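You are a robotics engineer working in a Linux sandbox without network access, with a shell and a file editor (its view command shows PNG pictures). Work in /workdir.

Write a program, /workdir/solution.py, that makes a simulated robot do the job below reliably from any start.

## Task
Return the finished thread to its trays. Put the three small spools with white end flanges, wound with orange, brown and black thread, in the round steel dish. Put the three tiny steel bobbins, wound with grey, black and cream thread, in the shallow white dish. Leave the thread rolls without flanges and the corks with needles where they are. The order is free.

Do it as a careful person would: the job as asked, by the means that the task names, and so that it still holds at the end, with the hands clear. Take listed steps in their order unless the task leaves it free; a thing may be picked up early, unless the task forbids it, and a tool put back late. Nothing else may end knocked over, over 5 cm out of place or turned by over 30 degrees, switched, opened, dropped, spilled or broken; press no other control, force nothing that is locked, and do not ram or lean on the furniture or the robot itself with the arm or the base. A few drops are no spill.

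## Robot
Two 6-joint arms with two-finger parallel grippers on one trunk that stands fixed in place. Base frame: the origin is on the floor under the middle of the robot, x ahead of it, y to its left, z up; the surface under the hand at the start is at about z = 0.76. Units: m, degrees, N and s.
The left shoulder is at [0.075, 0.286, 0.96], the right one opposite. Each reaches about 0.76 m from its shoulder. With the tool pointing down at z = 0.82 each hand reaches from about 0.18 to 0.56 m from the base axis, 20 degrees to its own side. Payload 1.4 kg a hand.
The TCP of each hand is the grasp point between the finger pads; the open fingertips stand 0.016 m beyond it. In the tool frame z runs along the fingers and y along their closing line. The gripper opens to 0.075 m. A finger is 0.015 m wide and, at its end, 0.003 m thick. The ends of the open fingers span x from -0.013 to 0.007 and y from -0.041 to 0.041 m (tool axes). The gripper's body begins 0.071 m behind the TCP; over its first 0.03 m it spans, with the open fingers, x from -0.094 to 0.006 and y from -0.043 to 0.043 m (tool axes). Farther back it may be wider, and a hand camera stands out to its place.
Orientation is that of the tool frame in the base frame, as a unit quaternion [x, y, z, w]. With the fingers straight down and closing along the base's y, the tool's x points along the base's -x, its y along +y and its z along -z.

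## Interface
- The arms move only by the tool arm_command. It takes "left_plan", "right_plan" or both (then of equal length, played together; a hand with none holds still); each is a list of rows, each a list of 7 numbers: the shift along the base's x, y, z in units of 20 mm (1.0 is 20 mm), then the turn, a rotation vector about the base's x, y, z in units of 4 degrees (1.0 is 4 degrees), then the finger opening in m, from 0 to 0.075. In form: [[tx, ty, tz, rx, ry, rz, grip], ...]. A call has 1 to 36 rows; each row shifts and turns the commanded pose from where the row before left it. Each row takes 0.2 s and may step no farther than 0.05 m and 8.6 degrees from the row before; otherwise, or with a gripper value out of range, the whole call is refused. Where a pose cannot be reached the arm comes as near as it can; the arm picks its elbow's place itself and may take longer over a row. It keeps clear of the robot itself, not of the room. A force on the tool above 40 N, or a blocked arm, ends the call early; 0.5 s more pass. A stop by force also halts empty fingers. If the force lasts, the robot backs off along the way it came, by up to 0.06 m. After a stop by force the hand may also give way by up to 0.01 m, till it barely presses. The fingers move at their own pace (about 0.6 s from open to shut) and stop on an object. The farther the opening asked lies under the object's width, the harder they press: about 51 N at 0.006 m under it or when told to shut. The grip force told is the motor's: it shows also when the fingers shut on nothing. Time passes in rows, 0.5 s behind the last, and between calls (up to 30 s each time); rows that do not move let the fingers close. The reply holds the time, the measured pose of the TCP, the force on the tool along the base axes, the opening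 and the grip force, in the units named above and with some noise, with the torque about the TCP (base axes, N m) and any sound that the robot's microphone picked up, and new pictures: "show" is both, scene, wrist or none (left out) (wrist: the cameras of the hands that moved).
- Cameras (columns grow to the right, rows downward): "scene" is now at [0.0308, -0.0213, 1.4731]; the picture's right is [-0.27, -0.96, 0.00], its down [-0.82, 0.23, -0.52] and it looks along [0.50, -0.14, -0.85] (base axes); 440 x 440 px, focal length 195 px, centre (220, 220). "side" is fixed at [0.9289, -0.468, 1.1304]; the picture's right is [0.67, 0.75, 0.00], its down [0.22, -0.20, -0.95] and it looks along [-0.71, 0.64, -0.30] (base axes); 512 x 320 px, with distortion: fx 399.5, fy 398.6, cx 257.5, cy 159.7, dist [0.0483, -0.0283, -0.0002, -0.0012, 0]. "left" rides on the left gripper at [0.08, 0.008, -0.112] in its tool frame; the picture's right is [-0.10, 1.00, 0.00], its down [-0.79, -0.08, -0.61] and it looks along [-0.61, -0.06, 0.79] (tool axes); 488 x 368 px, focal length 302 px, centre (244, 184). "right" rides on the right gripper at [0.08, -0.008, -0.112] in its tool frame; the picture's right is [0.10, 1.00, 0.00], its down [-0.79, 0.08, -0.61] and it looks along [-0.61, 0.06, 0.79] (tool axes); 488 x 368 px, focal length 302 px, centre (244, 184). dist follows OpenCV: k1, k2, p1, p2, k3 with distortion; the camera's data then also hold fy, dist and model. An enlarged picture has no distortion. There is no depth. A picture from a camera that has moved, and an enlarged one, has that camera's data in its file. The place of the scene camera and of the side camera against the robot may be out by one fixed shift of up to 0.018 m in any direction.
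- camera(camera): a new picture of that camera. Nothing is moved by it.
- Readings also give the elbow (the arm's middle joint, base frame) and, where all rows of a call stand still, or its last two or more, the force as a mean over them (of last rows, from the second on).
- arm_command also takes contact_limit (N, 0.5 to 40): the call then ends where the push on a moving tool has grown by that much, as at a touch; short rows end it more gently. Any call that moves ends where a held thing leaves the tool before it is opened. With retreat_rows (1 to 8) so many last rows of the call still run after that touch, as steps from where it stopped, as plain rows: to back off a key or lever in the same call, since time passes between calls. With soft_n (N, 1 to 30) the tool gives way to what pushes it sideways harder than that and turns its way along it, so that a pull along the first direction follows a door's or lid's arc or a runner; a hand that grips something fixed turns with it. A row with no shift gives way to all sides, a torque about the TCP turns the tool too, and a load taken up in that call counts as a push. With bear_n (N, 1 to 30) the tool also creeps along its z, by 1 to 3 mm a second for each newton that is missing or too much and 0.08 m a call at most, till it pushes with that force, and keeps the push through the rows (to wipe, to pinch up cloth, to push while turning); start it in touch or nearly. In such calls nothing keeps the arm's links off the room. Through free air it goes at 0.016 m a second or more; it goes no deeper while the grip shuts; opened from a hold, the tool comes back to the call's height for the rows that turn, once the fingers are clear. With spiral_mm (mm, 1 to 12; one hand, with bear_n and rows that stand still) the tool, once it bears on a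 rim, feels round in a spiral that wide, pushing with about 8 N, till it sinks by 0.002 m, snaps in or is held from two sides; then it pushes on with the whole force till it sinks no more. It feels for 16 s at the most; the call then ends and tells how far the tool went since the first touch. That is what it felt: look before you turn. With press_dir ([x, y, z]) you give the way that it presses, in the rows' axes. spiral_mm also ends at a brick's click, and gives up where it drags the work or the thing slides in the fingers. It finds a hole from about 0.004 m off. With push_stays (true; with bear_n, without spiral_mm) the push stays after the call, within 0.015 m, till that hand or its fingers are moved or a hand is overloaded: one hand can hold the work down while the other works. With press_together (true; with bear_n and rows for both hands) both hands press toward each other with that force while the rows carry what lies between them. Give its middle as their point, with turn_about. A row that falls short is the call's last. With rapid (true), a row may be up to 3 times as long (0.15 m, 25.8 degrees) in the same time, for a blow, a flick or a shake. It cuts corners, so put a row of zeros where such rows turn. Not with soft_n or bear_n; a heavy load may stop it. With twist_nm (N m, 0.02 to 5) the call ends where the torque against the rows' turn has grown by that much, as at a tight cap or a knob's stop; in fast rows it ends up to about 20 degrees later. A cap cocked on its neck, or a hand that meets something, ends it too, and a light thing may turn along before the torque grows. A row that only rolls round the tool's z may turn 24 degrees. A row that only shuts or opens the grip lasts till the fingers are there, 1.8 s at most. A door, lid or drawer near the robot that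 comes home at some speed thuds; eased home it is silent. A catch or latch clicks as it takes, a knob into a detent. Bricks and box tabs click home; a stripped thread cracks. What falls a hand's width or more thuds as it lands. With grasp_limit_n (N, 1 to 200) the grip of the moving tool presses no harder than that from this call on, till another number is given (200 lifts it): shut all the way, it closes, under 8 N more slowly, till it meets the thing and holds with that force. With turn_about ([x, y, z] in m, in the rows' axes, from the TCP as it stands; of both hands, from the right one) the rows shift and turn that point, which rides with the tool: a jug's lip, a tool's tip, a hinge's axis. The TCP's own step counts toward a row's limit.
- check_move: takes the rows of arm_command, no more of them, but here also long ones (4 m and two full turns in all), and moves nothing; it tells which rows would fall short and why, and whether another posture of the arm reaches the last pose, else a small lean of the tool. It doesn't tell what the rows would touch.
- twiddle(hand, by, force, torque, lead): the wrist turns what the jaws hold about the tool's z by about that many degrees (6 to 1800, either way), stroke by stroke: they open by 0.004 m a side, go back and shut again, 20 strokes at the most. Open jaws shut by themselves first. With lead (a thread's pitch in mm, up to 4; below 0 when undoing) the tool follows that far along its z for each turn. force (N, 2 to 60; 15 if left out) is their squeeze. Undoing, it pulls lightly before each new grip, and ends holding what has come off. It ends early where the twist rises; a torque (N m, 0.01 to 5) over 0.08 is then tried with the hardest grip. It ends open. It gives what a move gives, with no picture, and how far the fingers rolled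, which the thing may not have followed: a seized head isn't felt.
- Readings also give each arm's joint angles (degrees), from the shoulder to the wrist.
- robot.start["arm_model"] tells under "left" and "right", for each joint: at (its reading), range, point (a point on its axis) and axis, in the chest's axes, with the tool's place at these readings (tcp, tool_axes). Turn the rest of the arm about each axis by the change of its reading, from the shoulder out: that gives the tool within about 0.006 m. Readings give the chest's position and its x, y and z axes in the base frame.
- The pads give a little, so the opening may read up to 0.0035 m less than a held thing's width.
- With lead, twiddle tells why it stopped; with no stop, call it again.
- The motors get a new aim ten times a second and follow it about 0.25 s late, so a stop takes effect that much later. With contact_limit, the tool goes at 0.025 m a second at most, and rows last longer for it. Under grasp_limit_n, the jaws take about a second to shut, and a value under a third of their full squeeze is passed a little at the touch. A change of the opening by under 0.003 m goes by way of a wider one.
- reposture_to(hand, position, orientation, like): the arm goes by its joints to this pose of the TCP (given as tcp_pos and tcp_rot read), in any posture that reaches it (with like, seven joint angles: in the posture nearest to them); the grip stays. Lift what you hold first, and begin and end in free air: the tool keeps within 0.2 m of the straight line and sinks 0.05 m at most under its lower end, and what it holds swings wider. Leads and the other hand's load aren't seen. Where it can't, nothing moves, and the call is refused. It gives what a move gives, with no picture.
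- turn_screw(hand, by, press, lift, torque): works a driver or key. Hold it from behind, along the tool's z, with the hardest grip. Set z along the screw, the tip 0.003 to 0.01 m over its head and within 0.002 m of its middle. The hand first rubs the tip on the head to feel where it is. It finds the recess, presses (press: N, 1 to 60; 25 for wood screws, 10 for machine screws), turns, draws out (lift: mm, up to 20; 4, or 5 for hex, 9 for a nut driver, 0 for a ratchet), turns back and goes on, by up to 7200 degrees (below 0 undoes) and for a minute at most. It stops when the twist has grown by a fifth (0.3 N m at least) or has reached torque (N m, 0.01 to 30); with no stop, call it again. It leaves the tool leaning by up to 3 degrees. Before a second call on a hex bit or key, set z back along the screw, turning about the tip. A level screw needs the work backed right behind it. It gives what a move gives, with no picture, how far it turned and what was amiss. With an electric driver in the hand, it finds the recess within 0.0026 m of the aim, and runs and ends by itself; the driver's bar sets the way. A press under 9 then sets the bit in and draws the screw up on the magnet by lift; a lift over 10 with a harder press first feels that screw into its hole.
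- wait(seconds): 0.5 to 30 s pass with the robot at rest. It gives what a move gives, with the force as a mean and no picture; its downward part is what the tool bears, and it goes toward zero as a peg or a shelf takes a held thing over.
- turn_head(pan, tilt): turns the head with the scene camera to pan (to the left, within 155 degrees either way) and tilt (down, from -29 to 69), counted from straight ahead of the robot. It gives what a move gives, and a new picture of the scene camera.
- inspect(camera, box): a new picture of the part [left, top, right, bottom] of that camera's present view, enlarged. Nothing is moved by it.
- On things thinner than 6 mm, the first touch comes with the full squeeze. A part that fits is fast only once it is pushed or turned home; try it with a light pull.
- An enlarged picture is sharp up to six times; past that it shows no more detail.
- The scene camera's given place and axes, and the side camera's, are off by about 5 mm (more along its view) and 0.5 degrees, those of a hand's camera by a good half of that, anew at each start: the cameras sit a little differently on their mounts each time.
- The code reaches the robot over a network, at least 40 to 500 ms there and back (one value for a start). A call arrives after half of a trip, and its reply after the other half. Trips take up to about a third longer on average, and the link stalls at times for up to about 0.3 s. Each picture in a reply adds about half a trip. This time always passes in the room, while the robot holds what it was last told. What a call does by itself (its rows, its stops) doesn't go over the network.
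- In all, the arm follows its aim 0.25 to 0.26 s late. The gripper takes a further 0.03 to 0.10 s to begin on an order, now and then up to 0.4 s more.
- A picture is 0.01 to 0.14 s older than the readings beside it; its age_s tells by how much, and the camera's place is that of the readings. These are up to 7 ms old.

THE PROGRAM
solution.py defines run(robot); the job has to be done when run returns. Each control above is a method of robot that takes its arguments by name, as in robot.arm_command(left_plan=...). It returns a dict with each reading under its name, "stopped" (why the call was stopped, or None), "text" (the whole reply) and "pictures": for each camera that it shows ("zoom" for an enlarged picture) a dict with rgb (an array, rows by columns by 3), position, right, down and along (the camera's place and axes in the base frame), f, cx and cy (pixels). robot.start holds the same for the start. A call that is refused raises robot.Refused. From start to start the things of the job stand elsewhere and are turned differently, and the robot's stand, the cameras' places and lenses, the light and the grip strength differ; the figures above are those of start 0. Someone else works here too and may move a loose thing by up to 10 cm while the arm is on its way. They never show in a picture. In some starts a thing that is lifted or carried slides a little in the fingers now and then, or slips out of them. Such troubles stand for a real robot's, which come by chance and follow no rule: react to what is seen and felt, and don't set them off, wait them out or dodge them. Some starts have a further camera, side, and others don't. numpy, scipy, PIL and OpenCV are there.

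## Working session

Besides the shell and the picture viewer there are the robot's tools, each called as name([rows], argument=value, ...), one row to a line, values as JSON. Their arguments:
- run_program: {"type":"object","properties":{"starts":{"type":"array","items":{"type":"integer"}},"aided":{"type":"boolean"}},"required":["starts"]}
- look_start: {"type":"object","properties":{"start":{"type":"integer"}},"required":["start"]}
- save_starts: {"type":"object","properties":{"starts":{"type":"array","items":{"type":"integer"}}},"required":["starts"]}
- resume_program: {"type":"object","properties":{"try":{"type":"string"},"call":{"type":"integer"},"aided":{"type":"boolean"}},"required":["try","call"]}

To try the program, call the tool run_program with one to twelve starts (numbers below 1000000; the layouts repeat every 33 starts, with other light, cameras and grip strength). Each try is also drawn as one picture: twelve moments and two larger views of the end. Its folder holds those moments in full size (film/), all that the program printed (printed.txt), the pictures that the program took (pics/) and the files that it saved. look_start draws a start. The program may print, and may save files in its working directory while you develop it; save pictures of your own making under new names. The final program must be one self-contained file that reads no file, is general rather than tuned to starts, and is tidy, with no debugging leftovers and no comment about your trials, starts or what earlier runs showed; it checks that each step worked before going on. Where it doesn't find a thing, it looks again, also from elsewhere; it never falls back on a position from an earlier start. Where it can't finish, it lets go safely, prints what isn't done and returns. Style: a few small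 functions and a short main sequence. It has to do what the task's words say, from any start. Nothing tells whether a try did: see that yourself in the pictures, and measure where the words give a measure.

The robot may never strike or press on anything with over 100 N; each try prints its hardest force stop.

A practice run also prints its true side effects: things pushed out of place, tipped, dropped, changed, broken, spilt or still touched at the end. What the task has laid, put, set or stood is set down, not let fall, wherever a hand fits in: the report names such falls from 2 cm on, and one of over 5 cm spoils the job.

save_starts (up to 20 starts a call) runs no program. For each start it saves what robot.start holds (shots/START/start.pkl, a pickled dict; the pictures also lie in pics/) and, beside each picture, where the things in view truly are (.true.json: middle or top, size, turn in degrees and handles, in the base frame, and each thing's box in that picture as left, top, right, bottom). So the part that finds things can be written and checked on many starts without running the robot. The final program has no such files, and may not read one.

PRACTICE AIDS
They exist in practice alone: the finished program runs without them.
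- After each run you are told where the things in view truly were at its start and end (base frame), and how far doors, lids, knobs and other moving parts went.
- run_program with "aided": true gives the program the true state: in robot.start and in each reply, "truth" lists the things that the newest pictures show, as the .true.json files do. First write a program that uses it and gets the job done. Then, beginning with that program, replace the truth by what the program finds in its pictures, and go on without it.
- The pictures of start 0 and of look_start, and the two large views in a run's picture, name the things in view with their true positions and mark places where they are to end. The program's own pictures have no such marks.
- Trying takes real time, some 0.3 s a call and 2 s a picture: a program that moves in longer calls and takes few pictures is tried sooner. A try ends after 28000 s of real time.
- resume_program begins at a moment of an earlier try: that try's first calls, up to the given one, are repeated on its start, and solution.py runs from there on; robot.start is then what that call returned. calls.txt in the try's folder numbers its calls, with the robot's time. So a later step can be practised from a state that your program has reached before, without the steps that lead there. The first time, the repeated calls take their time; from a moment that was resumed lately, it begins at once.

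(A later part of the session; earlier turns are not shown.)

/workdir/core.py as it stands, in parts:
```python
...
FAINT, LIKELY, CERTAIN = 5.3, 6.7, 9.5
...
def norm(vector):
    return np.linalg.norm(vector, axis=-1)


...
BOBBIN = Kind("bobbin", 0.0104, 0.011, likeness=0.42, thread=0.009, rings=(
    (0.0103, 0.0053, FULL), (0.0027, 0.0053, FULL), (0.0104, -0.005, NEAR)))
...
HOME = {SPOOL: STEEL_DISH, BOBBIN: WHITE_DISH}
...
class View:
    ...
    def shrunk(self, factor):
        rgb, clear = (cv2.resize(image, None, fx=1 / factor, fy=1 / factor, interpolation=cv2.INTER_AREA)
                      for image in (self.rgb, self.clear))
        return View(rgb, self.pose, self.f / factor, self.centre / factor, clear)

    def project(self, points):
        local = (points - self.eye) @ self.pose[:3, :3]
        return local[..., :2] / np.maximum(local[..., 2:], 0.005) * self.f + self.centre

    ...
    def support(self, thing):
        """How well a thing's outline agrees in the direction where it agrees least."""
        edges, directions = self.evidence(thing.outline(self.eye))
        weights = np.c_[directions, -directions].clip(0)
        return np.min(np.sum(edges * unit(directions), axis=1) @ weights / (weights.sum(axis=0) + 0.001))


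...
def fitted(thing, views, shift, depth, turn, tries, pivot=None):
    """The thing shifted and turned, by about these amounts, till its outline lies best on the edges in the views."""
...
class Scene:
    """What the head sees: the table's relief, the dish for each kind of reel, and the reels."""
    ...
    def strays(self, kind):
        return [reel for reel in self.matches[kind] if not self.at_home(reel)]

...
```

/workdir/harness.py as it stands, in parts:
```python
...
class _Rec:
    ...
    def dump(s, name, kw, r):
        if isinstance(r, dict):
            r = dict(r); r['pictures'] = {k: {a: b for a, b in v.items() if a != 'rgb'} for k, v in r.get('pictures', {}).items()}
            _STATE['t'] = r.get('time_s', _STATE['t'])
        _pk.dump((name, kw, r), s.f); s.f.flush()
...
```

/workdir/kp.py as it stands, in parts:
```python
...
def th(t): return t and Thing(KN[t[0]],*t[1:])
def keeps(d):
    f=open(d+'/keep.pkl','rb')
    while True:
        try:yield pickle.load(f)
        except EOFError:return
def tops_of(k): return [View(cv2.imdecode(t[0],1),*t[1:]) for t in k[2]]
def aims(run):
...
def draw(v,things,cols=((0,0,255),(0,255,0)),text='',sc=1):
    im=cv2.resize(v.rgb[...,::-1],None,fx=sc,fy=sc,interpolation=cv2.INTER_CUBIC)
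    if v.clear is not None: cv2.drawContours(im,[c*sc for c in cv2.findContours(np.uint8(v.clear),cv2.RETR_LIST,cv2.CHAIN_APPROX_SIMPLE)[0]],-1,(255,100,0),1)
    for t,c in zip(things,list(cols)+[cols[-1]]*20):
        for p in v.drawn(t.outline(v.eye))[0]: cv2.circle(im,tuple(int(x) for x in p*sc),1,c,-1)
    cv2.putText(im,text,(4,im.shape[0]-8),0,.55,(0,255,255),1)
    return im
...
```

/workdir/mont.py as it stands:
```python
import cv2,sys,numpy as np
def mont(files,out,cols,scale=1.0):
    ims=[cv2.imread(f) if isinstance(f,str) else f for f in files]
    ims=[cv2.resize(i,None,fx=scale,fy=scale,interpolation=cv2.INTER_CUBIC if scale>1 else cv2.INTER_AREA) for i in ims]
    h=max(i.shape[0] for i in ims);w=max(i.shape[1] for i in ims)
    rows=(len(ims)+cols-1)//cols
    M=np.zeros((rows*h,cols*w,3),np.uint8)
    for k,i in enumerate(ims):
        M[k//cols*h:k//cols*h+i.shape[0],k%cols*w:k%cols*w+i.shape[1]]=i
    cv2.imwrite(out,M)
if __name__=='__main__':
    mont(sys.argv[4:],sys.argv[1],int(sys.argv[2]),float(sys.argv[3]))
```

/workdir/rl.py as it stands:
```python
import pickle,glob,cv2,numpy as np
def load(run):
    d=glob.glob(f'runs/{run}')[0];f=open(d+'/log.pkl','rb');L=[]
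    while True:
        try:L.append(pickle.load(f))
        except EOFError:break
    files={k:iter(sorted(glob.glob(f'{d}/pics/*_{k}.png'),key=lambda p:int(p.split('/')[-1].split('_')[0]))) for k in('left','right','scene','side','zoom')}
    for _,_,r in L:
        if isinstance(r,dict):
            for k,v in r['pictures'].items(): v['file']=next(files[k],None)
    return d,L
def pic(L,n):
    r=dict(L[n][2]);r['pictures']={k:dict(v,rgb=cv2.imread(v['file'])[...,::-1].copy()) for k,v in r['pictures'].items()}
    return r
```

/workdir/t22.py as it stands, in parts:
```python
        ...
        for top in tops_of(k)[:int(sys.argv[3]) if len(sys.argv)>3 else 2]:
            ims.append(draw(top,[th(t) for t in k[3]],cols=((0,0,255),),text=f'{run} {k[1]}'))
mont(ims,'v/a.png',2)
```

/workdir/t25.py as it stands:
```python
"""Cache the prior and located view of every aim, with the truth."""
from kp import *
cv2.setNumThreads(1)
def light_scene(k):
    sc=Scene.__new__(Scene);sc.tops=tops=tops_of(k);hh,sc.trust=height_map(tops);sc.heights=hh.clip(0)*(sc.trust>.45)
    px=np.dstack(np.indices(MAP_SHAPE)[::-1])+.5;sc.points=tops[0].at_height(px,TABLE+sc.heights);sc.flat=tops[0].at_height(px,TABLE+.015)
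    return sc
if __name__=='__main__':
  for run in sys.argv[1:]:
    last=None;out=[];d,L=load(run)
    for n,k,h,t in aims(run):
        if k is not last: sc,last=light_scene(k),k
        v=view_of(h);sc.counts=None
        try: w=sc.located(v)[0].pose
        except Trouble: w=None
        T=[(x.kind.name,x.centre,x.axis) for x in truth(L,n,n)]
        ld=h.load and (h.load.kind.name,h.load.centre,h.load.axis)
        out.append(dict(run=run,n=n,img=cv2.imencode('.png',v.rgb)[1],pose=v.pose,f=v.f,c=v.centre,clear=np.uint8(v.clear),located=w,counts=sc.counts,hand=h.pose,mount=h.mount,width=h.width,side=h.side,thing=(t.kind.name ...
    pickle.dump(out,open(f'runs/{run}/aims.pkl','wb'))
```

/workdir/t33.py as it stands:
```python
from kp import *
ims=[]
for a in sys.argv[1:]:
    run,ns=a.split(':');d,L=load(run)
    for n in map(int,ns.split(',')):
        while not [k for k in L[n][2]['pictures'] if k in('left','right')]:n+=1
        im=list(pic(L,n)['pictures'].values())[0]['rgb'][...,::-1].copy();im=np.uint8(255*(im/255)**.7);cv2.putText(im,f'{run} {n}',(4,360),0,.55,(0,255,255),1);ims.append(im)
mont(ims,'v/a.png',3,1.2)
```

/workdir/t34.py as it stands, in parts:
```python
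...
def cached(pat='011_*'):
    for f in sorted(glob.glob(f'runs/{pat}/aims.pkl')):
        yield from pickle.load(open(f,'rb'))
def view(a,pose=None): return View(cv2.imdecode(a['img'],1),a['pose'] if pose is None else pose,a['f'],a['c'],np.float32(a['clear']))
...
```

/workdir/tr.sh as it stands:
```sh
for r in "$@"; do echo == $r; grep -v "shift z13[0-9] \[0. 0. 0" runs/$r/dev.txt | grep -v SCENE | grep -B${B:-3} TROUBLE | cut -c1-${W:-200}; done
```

View /workdir/v/a.png

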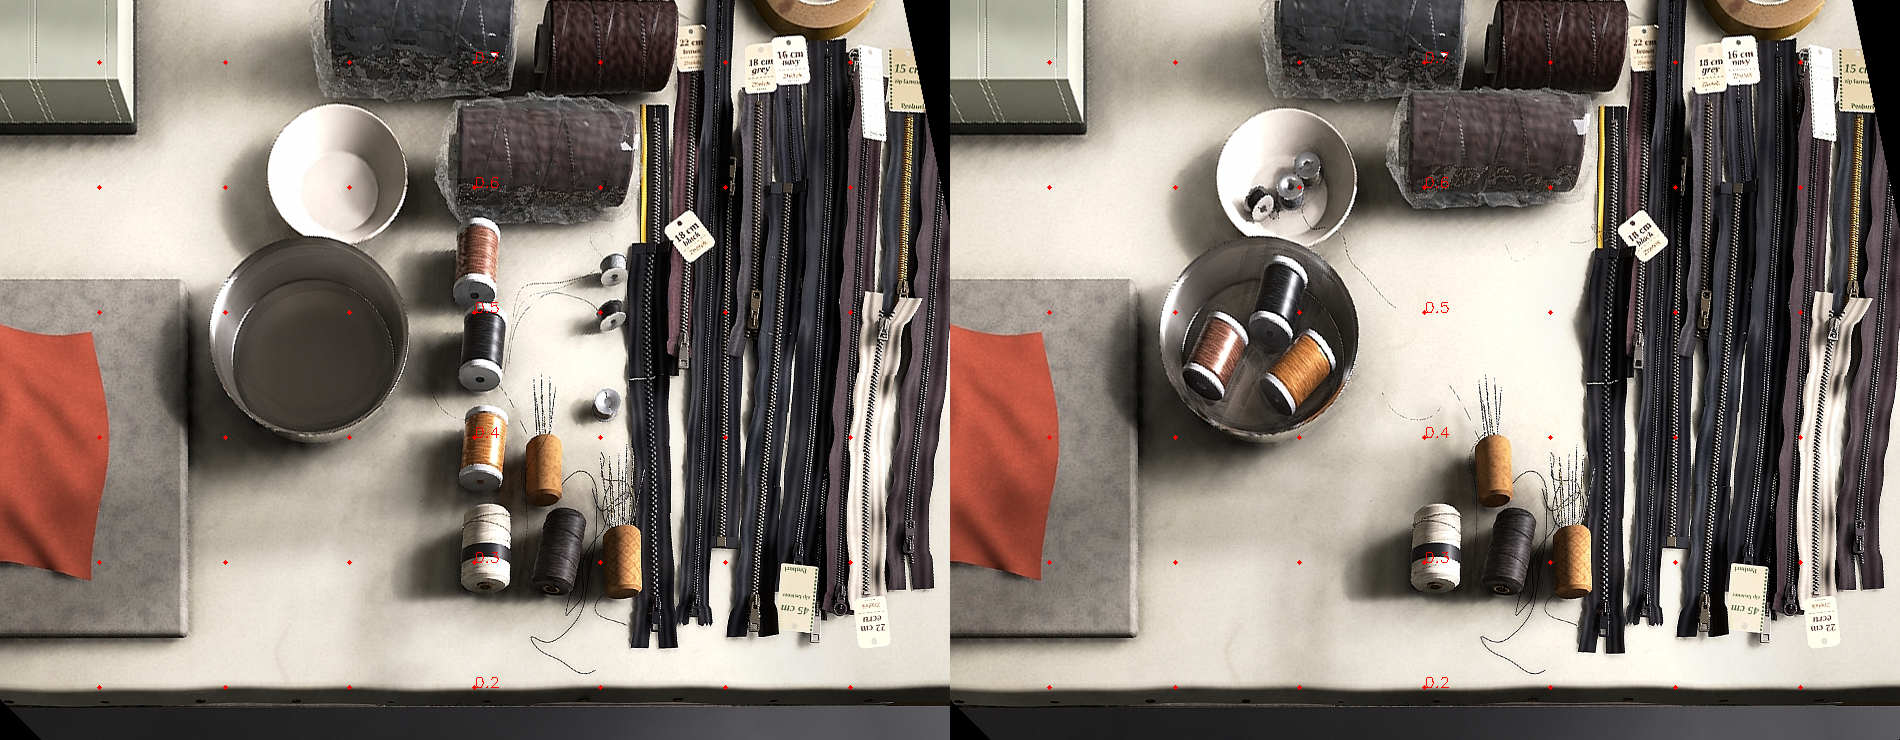

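```bash
cd /workdir && cat > t41.py <<'E'
from kp import *
ims=[]
for a in sys.argv[1:]:
    run,ii=a.split(':');S=[k for k in keeps('runs/'+run) if k[0]=='scene']
    for i in ii.split(','):
        k=S[int(i)];t=tops_of(k)[0];c=S[0][3][1][1];p=t.project(c+[-.09,-.14,0]).astype(int)
        im=cv2.getRectSubPix(t.rgb[...,::-1].copy(),(400,330),(float(p[0]),float(p[1])));im=cv2.resize(im,None,fx=1.6,fy=1.6,interpolation=cv2.INTER_CUBIC)
        cv2.putText(im,f'{run} {k[1]}',(4,20),0,.6,(0,0,255),2);ims.append(im)
mont(ims,'v/a.png',3)
E
python t41.py 017_start21:3,4,5,6 017_start12:6 017_start22:-1; sed -n '/^\[189/,/^\[243/p' runs/017_start21/dev.txt | cut -c1-170; python - <<'E'
import json,glob
names=set()
for f in glob.glob('/workdir/shots/*/pics/*.true.json'):
    d=json.load(open(f));d=d if isinstance(d,list) else d.get('things',d)
    for t in d: names.add(t['name'])
print(names)
E
```

```text
[189 365s] SCENE (40, 58) st[454.7 128.3  21. ]U 0.69 | wh[590.9 107.6  12. ]U 0.71 | sp[486.2 114.5  31. ]164/0 22.74 | sp[445.7 163.5  31. ]155/0 16.18 | sp[431.5  99.8
[189 365s] GRASP right [ 491.3 -108.9   17.9  105.    -0.2   -2.4] open 28 cost 0.5
[189 365s]   shift z133 [0. 0. 0.] F [-0.1, -0.5, -0.2]
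[192 390s]   look [63, 98, 108] off [ 3.2 -8.3 -2.1] skew [-0.3  1.8  0.7] at [ 493.8 -110.1   91.4  105.6    1.2   -3.8]
[192 390s]   fit bobbin [ 0.4  0.9 -0.2] 0.71 0.49
[194 394s]   look [46, 69, 70] off [ 3.  -9.2 -2.7] skew [0.  1.9 0.8] at [ 491.7 -108.4   58.4  105.5   -0.1   -3.1]
[194 394s]   fit bobbin [ 0.8  0.9 -0.1] 0.66 0.50
[195 397s]   shift z41 [ 0.1 -0.6 -0.7] F [-4.2, -3.2, -0.9]
[196 398s]   look [38, 49, 46] off [  2.1 -10.1  -2.6] skew [0.  1.9 0.8] at [ 491.3 -109.3   40.2  105.4   -0.3   -2.9]
[196 398s]   fit bobbin [-1.   3.  -6.6] 0.76 0.45
[197 401s]   shift z39 [0.2 0.1 0.7] F [0.3, 0.4, -0.3]
[199 407s]   shift z18 [2.  2.3 4.9] F [1.5, 0.9, 2.8]
[200 409s]   grip 0.0 -> 11.7 [ 491.  -109.4   22.1  105.2   -1.1   -2.9]
[200 409s] RELEASE white dish [566.5 102.7  33.8 -70.7  36.9   7.9] cost 2.3
[202 416s]   shift z79 [-0.8 -0.9  0.1] F [-7.0, -4.0, -0.7]
[206 428s]   look [32, 16, 15] off [  3.2 -13.    4. ] skew [0.  1.9 0.8] at [564.8 101.4  72.7 -70.7  36.3   7.7]
[206 428s]   fit white dish [ 3.7 -1.   9.6] 0.63 0.67
[208 433s]   look [27, 13, 10] off [ -0.1 -10.2  -5.1] skew [-2.1  2.3  0.8] at [566.3 105.   66.3 -70.7  37.3   8.1]
[208 433s]   fit white dish [ 1.6 -2.9  0.6] 0.64 0.65
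[209 436s]   shift z59 [ 0.  -0.3  1.9] F [2.0, 3.3, -1.3]
[210 439s]   shift z34 [0.2 1.1 7.6] F [0.1, -0.4, 0.2]
[211 441s]   grip 20.6 -> 21.1 [567.5 104.1  42.  -71.3  38.1   9.1]
[212 444s]   shift z89 [ -0.9  -3.8 -10.2] F [1.4, 1.2, -1.1]
[213 446s]   grip 0.0 -> 0.1 [540.9  91.4  79.7 -71.   37.2   8.5]
[214 449s]   shift z104 [-0.7 -0.1  1.1] F [2.9, 1.9, -1.6]
[233 461s] SCENE (40, 58) st[454.7 128.3  21. ]U 0.73 | wh[588.4 109.1  12. ]U 0.69 | sp[486.3 114.6  31. ]164/0 22.51 | sp[445.6 163.5  31. ]156/0 17.97 | sp[431.6  99.7
[233 461s] GRASP right [ 387.9 -149.2   18.    15.8    0.    -0.2] open 38 cost 3.1
[233 461s]   shift z136 [0. 0. 0.] F [-2.2, 0.1, -0.7]
[236 482s]   look [157, 228, 233] off [-0.6 -8.3  0.3] skew [-0.   1.   0.6] at [ 389.8 -149.9   94.7   15.7    1.1   -2.2]
[236 482s]   fit bobbin [-0.5  0.3  0.2] 0.83 0.72
[238 485s]   look [111, 130, 173] off [-0.1 -7.9 -0.3] skew [-0.1  0.9  0.6] at [ 386.8 -149.1   56.9   15.9   -0.1   -0.1]
[238 485s]   fit bobbin [-0.3  0.2  0.3] 0.75 0.67
[239 489s]   shift z31 [-0.9  0.2 -0.6] F [-4.3, -2.5, -0.4]
[240 490s]   look [70, 100, 124] off [-0.5 -7.8 -0.2] skew [-0.1  0.9  0.6] at [ 386.5 -148.7   30.9   16.    -0.1   -0.1]
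[240 490s]   fit bobbin [-0.4  0.7  0.3] 0.62 0.39
[240 490s]   shift z29 [-1.  -0.3  1.7] F [-0.7, -0.9, 0.0]
[241 493s]   shift z18 [ 0.5 -0.1  1.4] F [-3.2, -1.8, -0.8]
[242 495s]   grip 0.0 -> 20.2 [ 389.3 -148.9   19.5   16.    -0.    -0.3]
[242 495s] RELEASE white dish [564.   98.8  37.3 -61.9  36.7  -0.4] cost 3.1
[243 500s]   shift z82 [ 1.2 -0.6 -0.3] F [-2.2, -0.9, 0.0]
{'thread spool', 'open-end jacket zip', 'sewing needle', 'linen thread roll', 'button dish', 'zip tape', 'bobbin dish', 'bobbin', 'plain needle cork', 'zip pull', 'antique brass zip', 'printed needle cork'}
```

View /workdir/v/a.png

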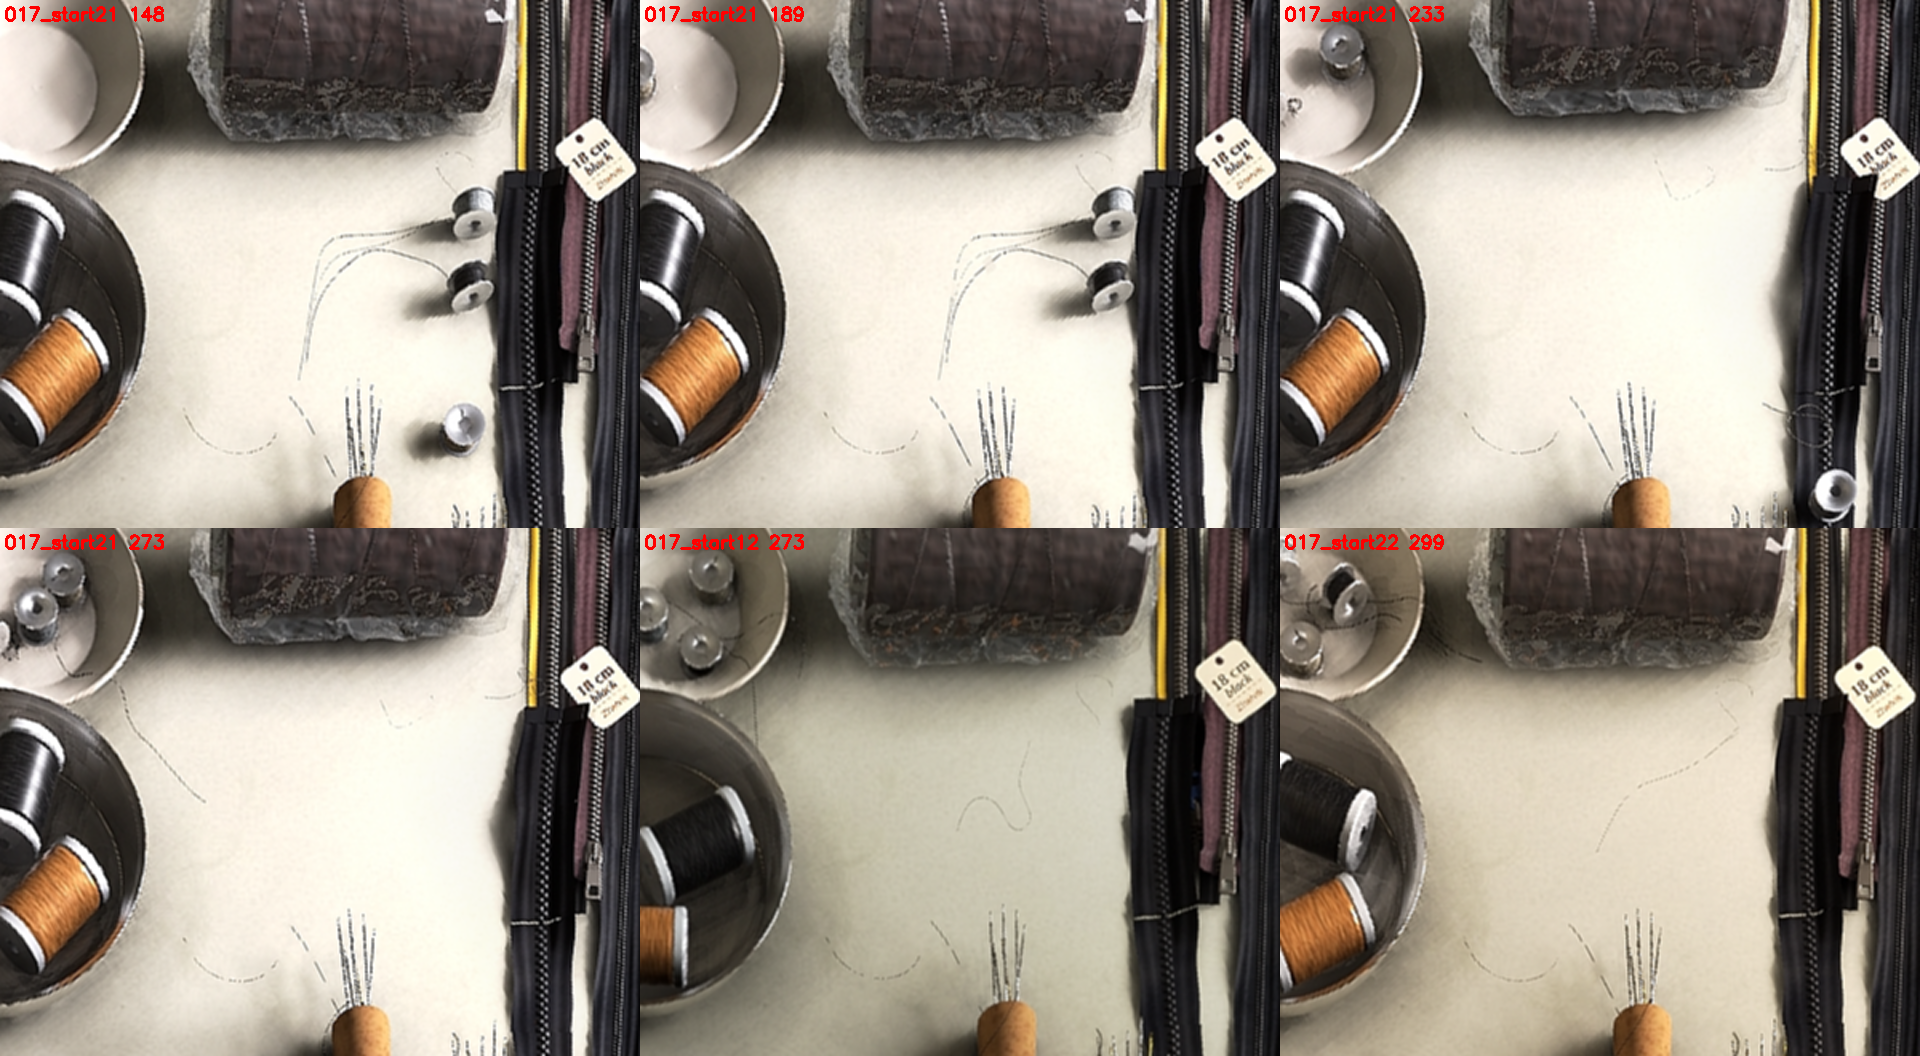

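```bash
cd /workdir && python - <<'E'
from kp import *
d,L=load('017_start21')
for n in range(195,214):
    r=L[n][2];print(n,r['time_s'],len(L[n][1].get('right_plan',[])),np.array(r['right_tcp_pos'])*1e3,r['right_force'],r['right_gripper_width'],r['right_finger_force'],[l for l in r['text'].split('\n') if 'sound' in l.lower() or 'heard' in l],[(t['name'],np.array(t['centre'])*1e3) for t in r.get('truth',[]) if t['name']=='bobbin'])
E
ls runs/017_start21/film; python t33.py 017_start21:192,194,196,206,208,236
```

```text
195 397.4 11 [489.2 -99.4 802.6] [-4.2, -3.2, -0.9] 0.028 0.0 [] [('bobbin', array([ 527., -106.,  770.])), ('bobbin', array([ 491., -104.,  770.])), ('bobbin', array([592., 129., 774.]))]
196 398.2 1 [489.2 -99.2 802.8] [-0.1, -0.6, 0.3] 0.028 0.1 [] [('bobbin', array([ 527., -106.,  770.])), ('bobbin', array([ 491., -104.,  770.])), ('bobbin', array([592., 129., 774.]))]
197 401.4 10 [488.2 -95.8 795.4] [0.3, 0.4, -0.3] 0.028 0.1 [] [('bobbin', array([ 527., -106.,  770.])), ('bobbin', array([ 491., -104.,  770.])), ('bobbin', array([592., 129., 774.]))]
198 404.2 11 [490.3 -93.8 778.9] [-0.6, -1.8, 1.2] 0.028 0.1 [] [('bobbin', array([ 527., -106.,  770.])), ('bobbin', array([ 491., -104.,  770.])), ('bobbin', array([592., 129., 774.]))]
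199 406.6 9 [490.1 -93.6 778.8] [1.5, 0.9, 2.8] 0.028 0.1 [] [('bobbin', array([ 527., -106.,  770.])), ('bobbin', array([ 491., -104.,  770.])), ('bobbin', array([592., 129., 774.]))]
200 408.9 3 [487.8 -96.4 778.1] [-4.0, -1.9, 2.2] 0.0117 9.4 [] [('bobbin', array([ 528., -109.,  771.])), ('bobbin', array([ 490., -106.,  774.])), ('bobbin', array([592., 129., 774.]))]
201 413.4 16 [485.7 -97.8 823.6] [3.1, 2.3, -1.3] 0.0116 9.3 [] [('bobbin', array([ 389., -145.,  768.])), ('bobbin', array([ 488., -107.,  819.])), ('bobbin', array([592., 129., 774.]))]
202 415.9 10 [487.  -97.3 834.9] [-7.0, -4.0, -0.7] 0.0116 9.2 [] [('bobbin', array([ 389., -145.,  768.])), ('bobbin', array([ 489., -107.,  830.])), ('bobbin', array([592., 129., 774.]))]
203 423.7 36 [566.  115.6 833.5] [5.3, 2.9, -1.3] 0.0116 9.2 [] [('bobbin', array([ 389., -145.,  768.])), ('bobbin', array([565., 116., 823.])), ('bobbin', array([591., 130., 774.]))]
204 425.2 5 [564.8 116.7 834.7] [3.2, 2.4, -1.1] 0.0116 9.2 [] [('bobbin', array([ 389., -145.,  768.])), ('bobbin', array([564., 116., 825.])), ('bobbin', array([591., 130., 774.]))]
205 427.8 10 [561.6 114.3 828.5] [-1.8, -2.0, -1.7] 0.0116 9.6 [] [('bobbin', array([ 389., -145.,  768.])), ('bobbin', array([561., 114., 818.])), ('bobbin', array([591., 130., 774.]))]
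206 428.5 1 [561.6 114.4 828.7] [-0.6, -0.6, -1.8] 0.0116 8.9 [] [('bobbin', array([ 389., -145.,  768.])), ('bobbin', array([561., 114., 818.])), ('bobbin', array([591., 130., 774.]))]
207 432.0 10 [566.4 115.3 831.4] [2.4, 2.5, -2.5] 0.0116 8.7 [] [('bobbin', array([ 389., -145.,  768.])), ('bobbin', array([564., 117., 821.])), ('bobbin', array([592., 131., 774.]))]
208 432.8 1 [566.4 115.2 831.4] [2.9, 2.6, -0.9] 0.0116 9.1 [] [('bobbin', array([ 389., -145.,  768.])), ('bobbin', array([564., 117., 821.])), ('bobbin', array([592., 131., 774.]))]
209 436.5 10 [568.1 110.  826.5] [2.0, 3.3, -1.3] 0.0116 8.5 [] [('bobbin', array([ 389., -145.,  768.])), ('bobbin', array([566., 112., 816.])), ('bobbin', array([602.,  97., 774.]))]
210 439.4 12 [568.3 111.4 807.2] [0.1, -0.4, 0.2] 0.0116 8.8 [] [('bobbin', array([ 389., -145.,  768.])), ('bobbin', array([567., 113., 797.])), ('bobbin', array([603.,  96., 774.]))]
211 440.6 3 [569.1 111.8 807.7] [0.1, 1.0, -0.2] 0.0211 0.1 [] [('bobbin', array([ 389., -145.,  768.])), ('bobbin', array([574., 134., 778.])), ('bobbin', array([603.,  96., 774.]))]
212 444.1 15 [541.9  99.1 844.9] [1.4, 1.2, -1.1] 0.0211 0.1 [] [('bobbin', array([ 389., -145.,  768.])), ('bobbin', array([573., 133., 779.])), ('bobbin', array([602.,  96., 774.]))]
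213 446.3 3 [542.5  99.1 845.4] [1.3, -0.2, -1.3] 0.0001 8.1 [] [('bobbin', array([ 389., -145.,  768.])), ('bobbin', array([573., 133., 779.])), ('bobbin', array([602.,  96., 774.]))]
00_0s.png
01_18s.png
02_74s.png
03_99s.png
04_130s.png
05_186s.png
06_226s.png
07_300s.png
08_362s.png
09_432s.png
10_538s.png
11_542s.png
```

View /workdir/v/a.png

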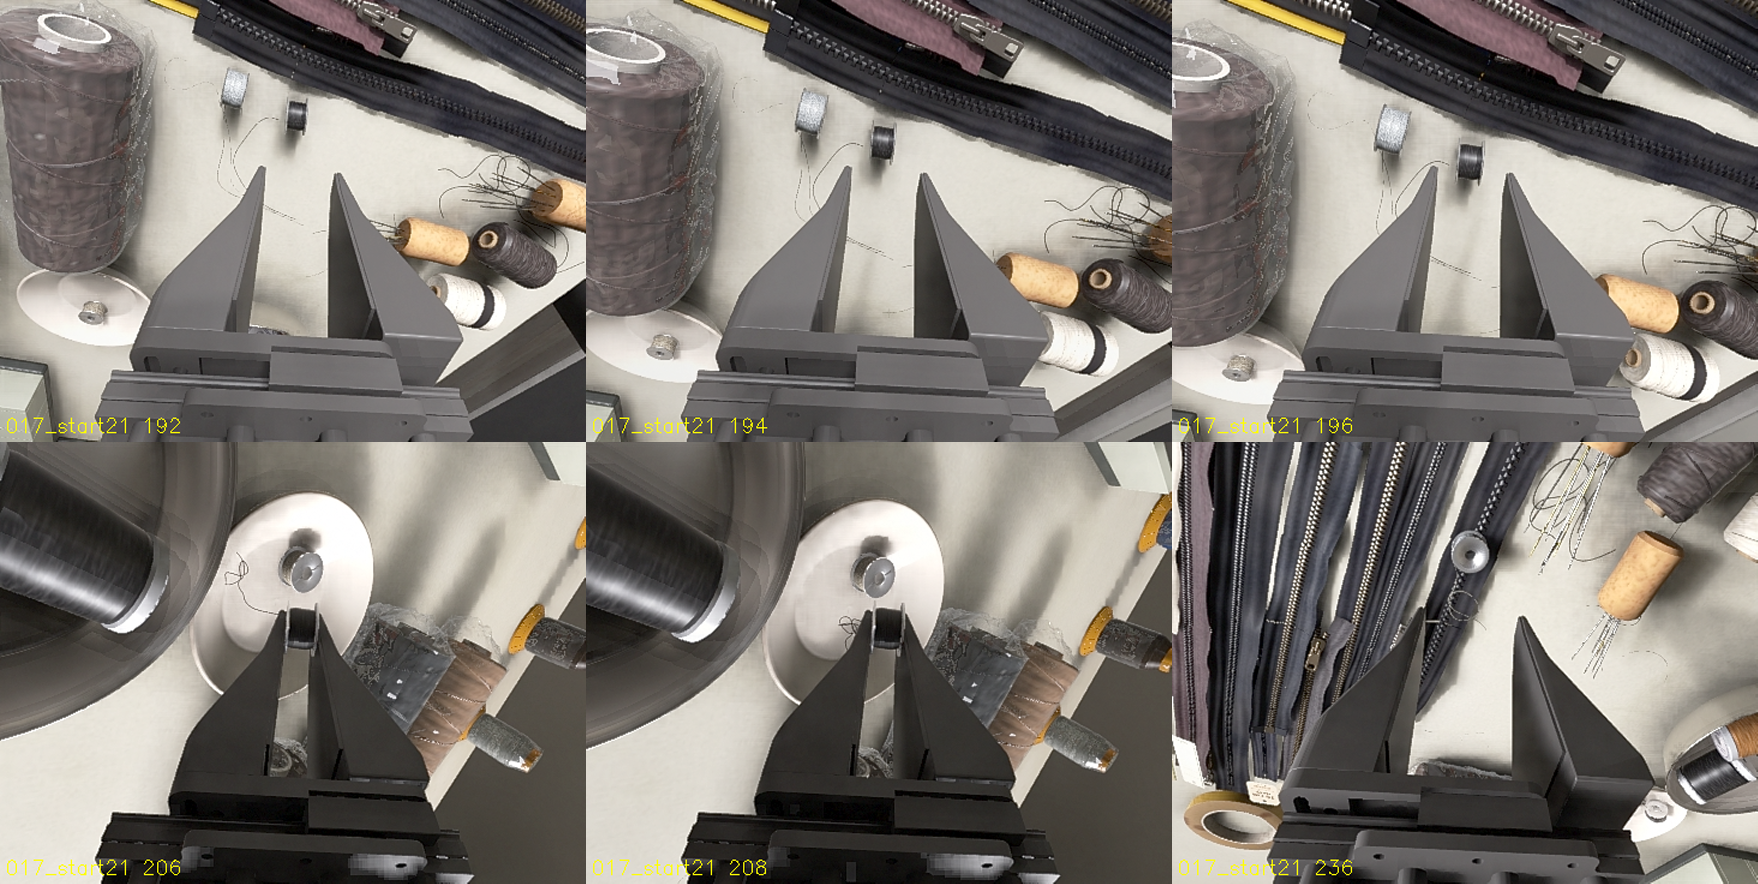

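```bash
cd /workdir && (python t25.py 017_start3 017_start27 017_start16 017_start22 017_start31 & python t25.py 017_start7 017_start11 017_start12 017_start13 017_start21; wait); cat > t36.py <<'E'
from t34 import *
ims=[]
for arg in sys.argv[1:]:
  run,ns=arg.split(':')
  for a in cached(run):
    if str(a['n']) not in ns.split(','): continue
    t=th(a['thing']);v=view(a,a['located'] if a['counts'] and a['counts'][1]>=28 else None);s=fitted(t,[v],.003,.0005,0,1600)
    im=draw(v,[s],((0,255,0),),sc=3);p=v.project(t.centre)*3;im=cv2.getRectSubPix(im,(480,440),(float(p[0]),float(p[1])))
    cv2.putText(im,f'{run[9:]}:{a["n"]} {s.score:.2f} {((s.centre-t.centre)*1e3).round()} {np.degrees(a["hand"][3:]).round()}',(4,20),0,.55,(0,0,255),2);ims.append(im)
mont(ims,'v/a.png',4)
E
python t36.py 017_start3:25,272,336,454,531 017_start27:27 017_start16:25 017_start22:109 017_start31:254,256 017_start27:179 017_start21:25
```

```text
(no output)
```

View /workdir/v/a.png

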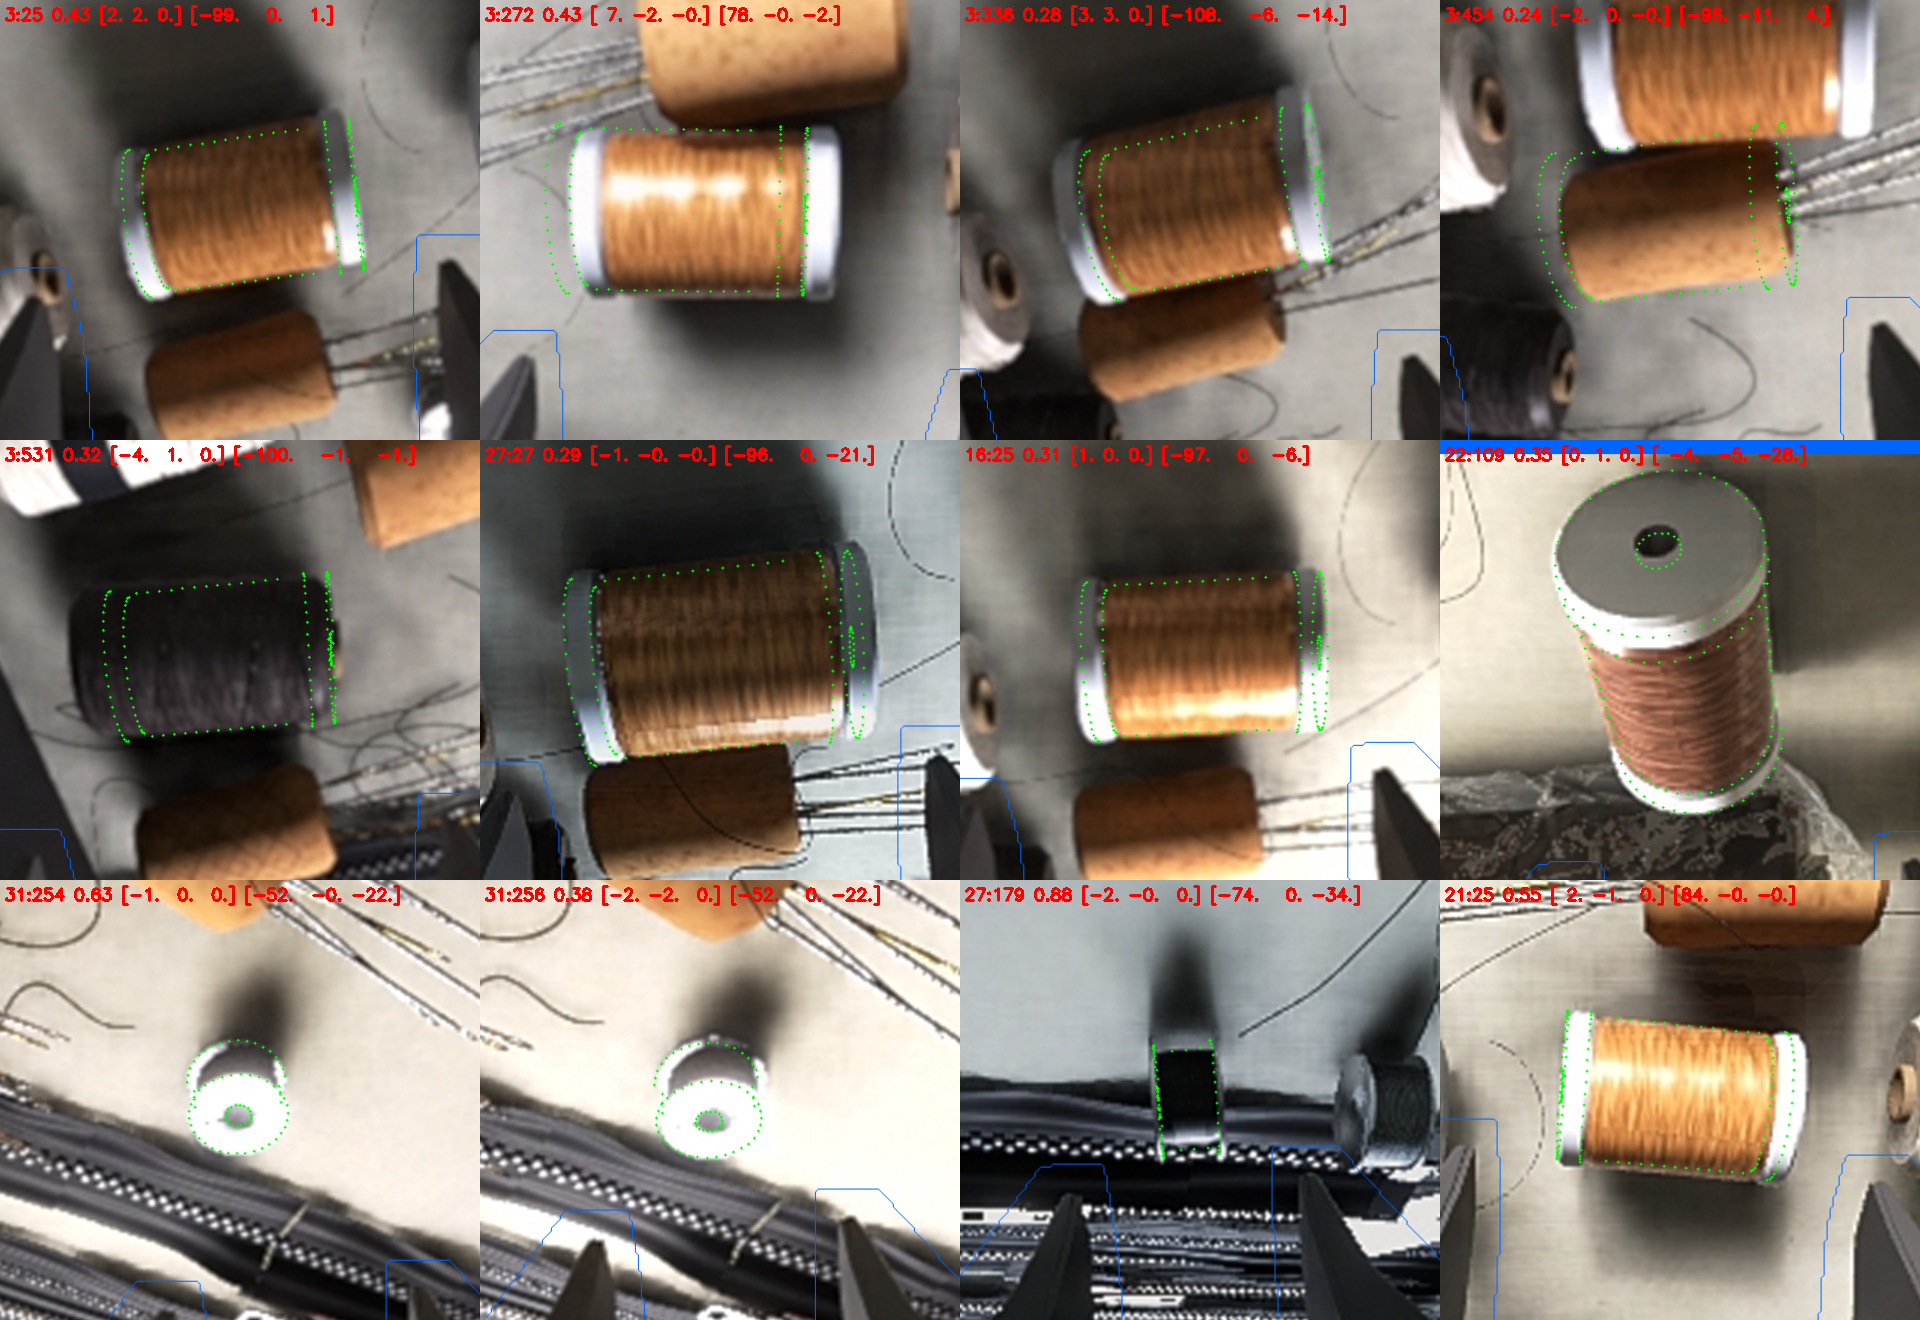

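```bash
cd /workdir && cat > t42.py <<'E'
"""Wrist scores of true targets and of decoys for several scale sets."""
from t34 import *
import os
SETS={'1':(1,),'12':(1,2),'2':(2,),'123':(1,2,3),'23':(2,3),'24':(2,4)}
def fit(t,v):
    V={k:v if k==1 else v.shrunk(k) for k in(1,2,3,4)};o={}
    for n,s in SETS.items():
        if t.kind==BOBBIN and max(s)>2: continue
        f=fitted(t,[V[k] for k in s],.003,.0005,0,400);o[n]=(f.score,np.mean([V[k].support(f) for k in s]),norm(f.centre-t.centre)*1e3)
    return o
def job(run):
    A=[a for a in cached(run) if not a['load'] and a['located'] is not None and a['counts'][1]>=30];o=[]
    S=[k for k in keeps('runs/'+run) if k[0]=='scene'];sc=Scene(tops_of(S[min(3,len(S)-1)]),tops_of(S[0])[0])
    for a in A:
        t=th(a['thing']);v=view(a,a['located']);T=[th(x) for x in a['truth']]
        d=min([norm((x.centre-t.centre)[:2]) for x in T if x.kind==t.kind]+[1])
        o.append((run,a['n'],t.kind.name,'true' if d<.015 else 'gone',a['counts'][1],fit(t,v)))
        for kind in HOME:
            for f in [f for f in sc.strays(kind) if f.score<LIKELY][:6]:
                p=v.project(f.centre)
                if 25<p[0]<465 and 25<p[1]<345 and norm(v.eye-f.centre)<.27 and v.clear[int(p[1]),int(p[0])] and not any(norm(v.project(x.centre)-p)<35 for x in T if x.kind==kind):
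                    o.append((run,a['n'],kind.name,'decoy',a['counts'][1],fit(f,v)))
    return o
if __name__=='__main__':
    if not os.path.exists('v/r42.pkl'):
        with Pool(2) as p: R=sum(p.map(job,[f.split('/')[1] for f in sorted(glob.glob('runs/01[17]_*/aims.pkl'))],1),[])
        pickle.dump(R,open('v/r42.pkl','wb'))
    R=pickle.load(open('v/r42.pkl','rb'));np.set_printoptions(precision=2)
    for kind in('spool','bobbin'):
        for m in SETS:
            g=lambda c:np.array([r[5][m] for r in R if r[2]==kind and r[3]==c and m in r[5]])
            t,d,x=g('true'),g('decoy'),g('gone')
            if len(t): print(kind,m,'true',len(t),np.percentile(t[:,0],[0,2,10,50]),'sup',np.percentile(t[:,1],[0,2,10,50]),'dev',np.percentile(t[:,2],[50,90,98,100]),'decoy',len(d),np.percentile(d[:,0],[90,98,100]),np.percentile(d[:,1],[90,98,100]),'gone',x[:,0] if len(x) else'')
E
time python t42.py
```

```text
spool 1 true 187 [0.21 0.29 0.36 0.55] sup [0.08 0.18 0.26 0.5 ] dev [0.69 2.25 4.53 7.44] decoy 162 [0.26 0.37 0.39] [0.17 0.25 0.29] gone [0.24 0.32 0.19]
spool 12 true 187 [0.26 0.32 0.42 0.63] sup [0.13 0.2  0.33 0.58] dev [0.63 2.   3.73 4.81] decoy 162 [0.27 0.34 0.36] [0.17 0.23 0.25] gone [0.34 0.35 0.18]
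spool 2 true 187 [0.28 0.37 0.48 0.74] sup [0.13 0.26 0.39 0.68] dev [0.61 1.89 3.35 4.87] decoy 162 [0.3  0.38 0.41] [0.19 0.31 0.35] gone [0.45 0.41 0.19]
spool 123 true 187 [0.3  0.35 0.44 0.68] sup [0.13 0.23 0.34 0.62] dev [0.58 1.97 3.34 4.85] decoy 162 [0.27 0.34 0.39] [0.14 0.23 0.3 ] gone [0.4  0.39 0.16]
spool 23 true 187 [0.34 0.39 0.5  0.75] sup [0.16 0.26 0.38 0.68] dev [0.6  1.88 3.19 4.79] decoy 162 [0.28 0.36 0.45] [0.18 0.29 0.4 ] gone [0.48 0.45 0.16]
spool 24 true 187 [0.35 0.41 0.5  0.72] sup [0.13 0.27 0.36 0.66] dev [0.6  1.91 3.06 4.63] decoy 162 [0.28 0.34 0.46] [0.19 0.26 0.35] gone [0.46 0.46 0.16]
bobbin 1 true 182 [0.24 0.43 0.56 0.73] sup [0.01 0.19 0.38 0.57] dev [1.22 2.95 4.66 5.93] decoy 192 [0.35 0.68 0.84] [0.23 0.37 0.73] gone 
bobbin 12 true 182 [0.27 0.41 0.55 0.76] sup [-0.03  0.18  0.34  0.54] dev [1.47 3.1  4.75 8.14] decoy 192 [0.37 0.6  0.71] [0.24 0.31 0.52] gone 
bobbin 2 true 182 [0.3  0.39 0.53 0.82] sup [0.14 0.2  0.37 0.55] dev [ 1.74  4.26  9.97 11.08] decoy 192 [0.4  0.58 0.71] [0.28 0.36 0.48] gone 
real	6m45.271s
user	12m9.249s
sys	0m2.383s
```

```bash
cd /workdir && python - <<'E'
import pickle,numpy as np
R=pickle.load(open('v/r42.pkl','rb'))
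f=lambda r,m:'%s:%d(%d) %.2f/%.2f/%.1f'%(r[0][1:3]+r[0][8:],r[1],r[4],*r[5][m])
for kind,m in(('spool','23'),('bobbin','1')):
    T=[r for r in R if r[2]==kind and r[3]=='true']
    print(kind,'low',[f(r,m) for r in sorted(T,key=lambda r:r[5][m][0])[:8]])
    print('dev',[f(r,m) for r in sorted(T,key=lambda r:-r[5][m][2])[:10]])
    print('decoy',[f(r,m) for r in sorted([r for r in R if r[2]==kind and r[3]=='decoy'],key=lambda r:-r[5][m][0])[:10]])
    print('gone',[f(r,m) for r in R if r[2]==kind and r[3]=='gone'])
E
B=2 bash tr.sh 011_start9 010_start0 010_start20 010_start8 | grep -B2 -E "(spool|bobbin) is not"
```

```text
spool low ['17t3:91(34) 0.34/0.30/3.6', '11t13:27(49) 0.34/0.24/2.5', '11t13:30(44) 0.38/0.31/1.6', '17t3:336(57) 0.38/0.16/3.9', '11t3:29(38) 0.39/0.27/2.3', '11t3:27(40) 0.41/0.27/1.5', '11t3:103(63) 0.41/0.36/2.8', '11t3:105(47) 0.42/0.38/2.9']
dev ['11t9:25(63) 0.46/0.40/4.8', '17t3:336(57) 0.38/0.16/3.9', '17t3:91(34) 0.34/0.30/3.6', '17t12:116(32) 0.45/0.38/3.3', '17t3:25(47) 0.55/0.45/3.1', '11t3:107(40) 0.43/0.40/3.0', '11t3:105(47) 0.42/0.38/2.9', '17t31:110(39) 0.58/0.46/2.9', '11t3:103(63) 0.41/0.36/2.8', '11t9:30(65) 0.55/0.50/2.5']
decoy ['17t3:531(78) 0.45/-0.01/2.6', '11t27:105(122) 0.42/0.22/2.6', '17t13:106(182) 0.38/0.20/4.6', '11t13:104(175) 0.36/0.12/5.6', '11t10:229(182) 0.35/0.29/2.0', '17t27:93(129) 0.34/0.21/1.6', '17t16:282(30) 0.34/-0.07/2.0', '17t21:151(139) 0.33/0.19/4.5', '17t21:109(147) 0.31/0.08/4.6', '17t22:67(206) 0.31/0.24/0.1']
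gone ['17t3:454(48) 0.48/0.34/1.6', '17t3:531(78) 0.45/-0.02/2.7', '17t3:608(73) 0.16/0.13/6.0']
bobbin low ['11t2:225(109) 0.24/0.01/0.9', '11t2:227(67) 0.27/0.16/1.0', '11t2:223(174) 0.36/0.24/1.0', '17t31:256(84) 0.38/0.13/2.4', '11t9:175(43) 0.45/0.34/2.5', '17t11:150(169) 0.46/0.43/0.7', '17t22:137(75) 0.46/0.39/0.5', '11t13:144(151) 0.50/0.48/2.3']
dev ['11t12:227(146) 0.56/0.55/5.9', '11t13:575(173) 0.68/0.11/5.4', '11t27:185(47) 0.88/0.77/4.8', '11t13:189(44) 0.81/0.67/4.7', '11t13:187(104) 0.83/0.81/4.6', '11t13:185(213) 0.75/0.58/4.5', '11t3:187(58) 0.71/0.59/3.8', '11t3:184(119) 0.78/0.71/3.6', '17t3:215(71) 0.76/0.67/3.4', '11t3:182(147) 0.77/0.58/3.3']
decoy ['11t13:104(175) 0.84/0.63/7.8', '11t5:104(155) 0.77/0.34/1.7', '17t22:259(165) 0.73/0.69/2.8', '17t31:106(131) 0.71/0.32/0.9', '17t31:108(96) 0.68/0.21/5.0', '11t27:105(122) 0.63/0.06/2.0', '17t16:90(133) 0.57/0.73/9.6', '11t13:106(114) 0.56/0.17/7.6', '17t22:264(65) 0.56/-0.10/2.2', '11t27:107(102) 0.55/0.15/1.5']
gone []
[181 378s]   look [43, 29, 48] off [5.9 0.9 1.2] skew [-0.3 -0.9 -0.9] at [ 431.9 -157.8   60.    91.5   -0.     1.6]
[181 378s]   fit bobbin [ 8.7 15.2 -0.1] 1.01 -0.22
[181 378s] TROUBLE the bobbin is not where it was
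```

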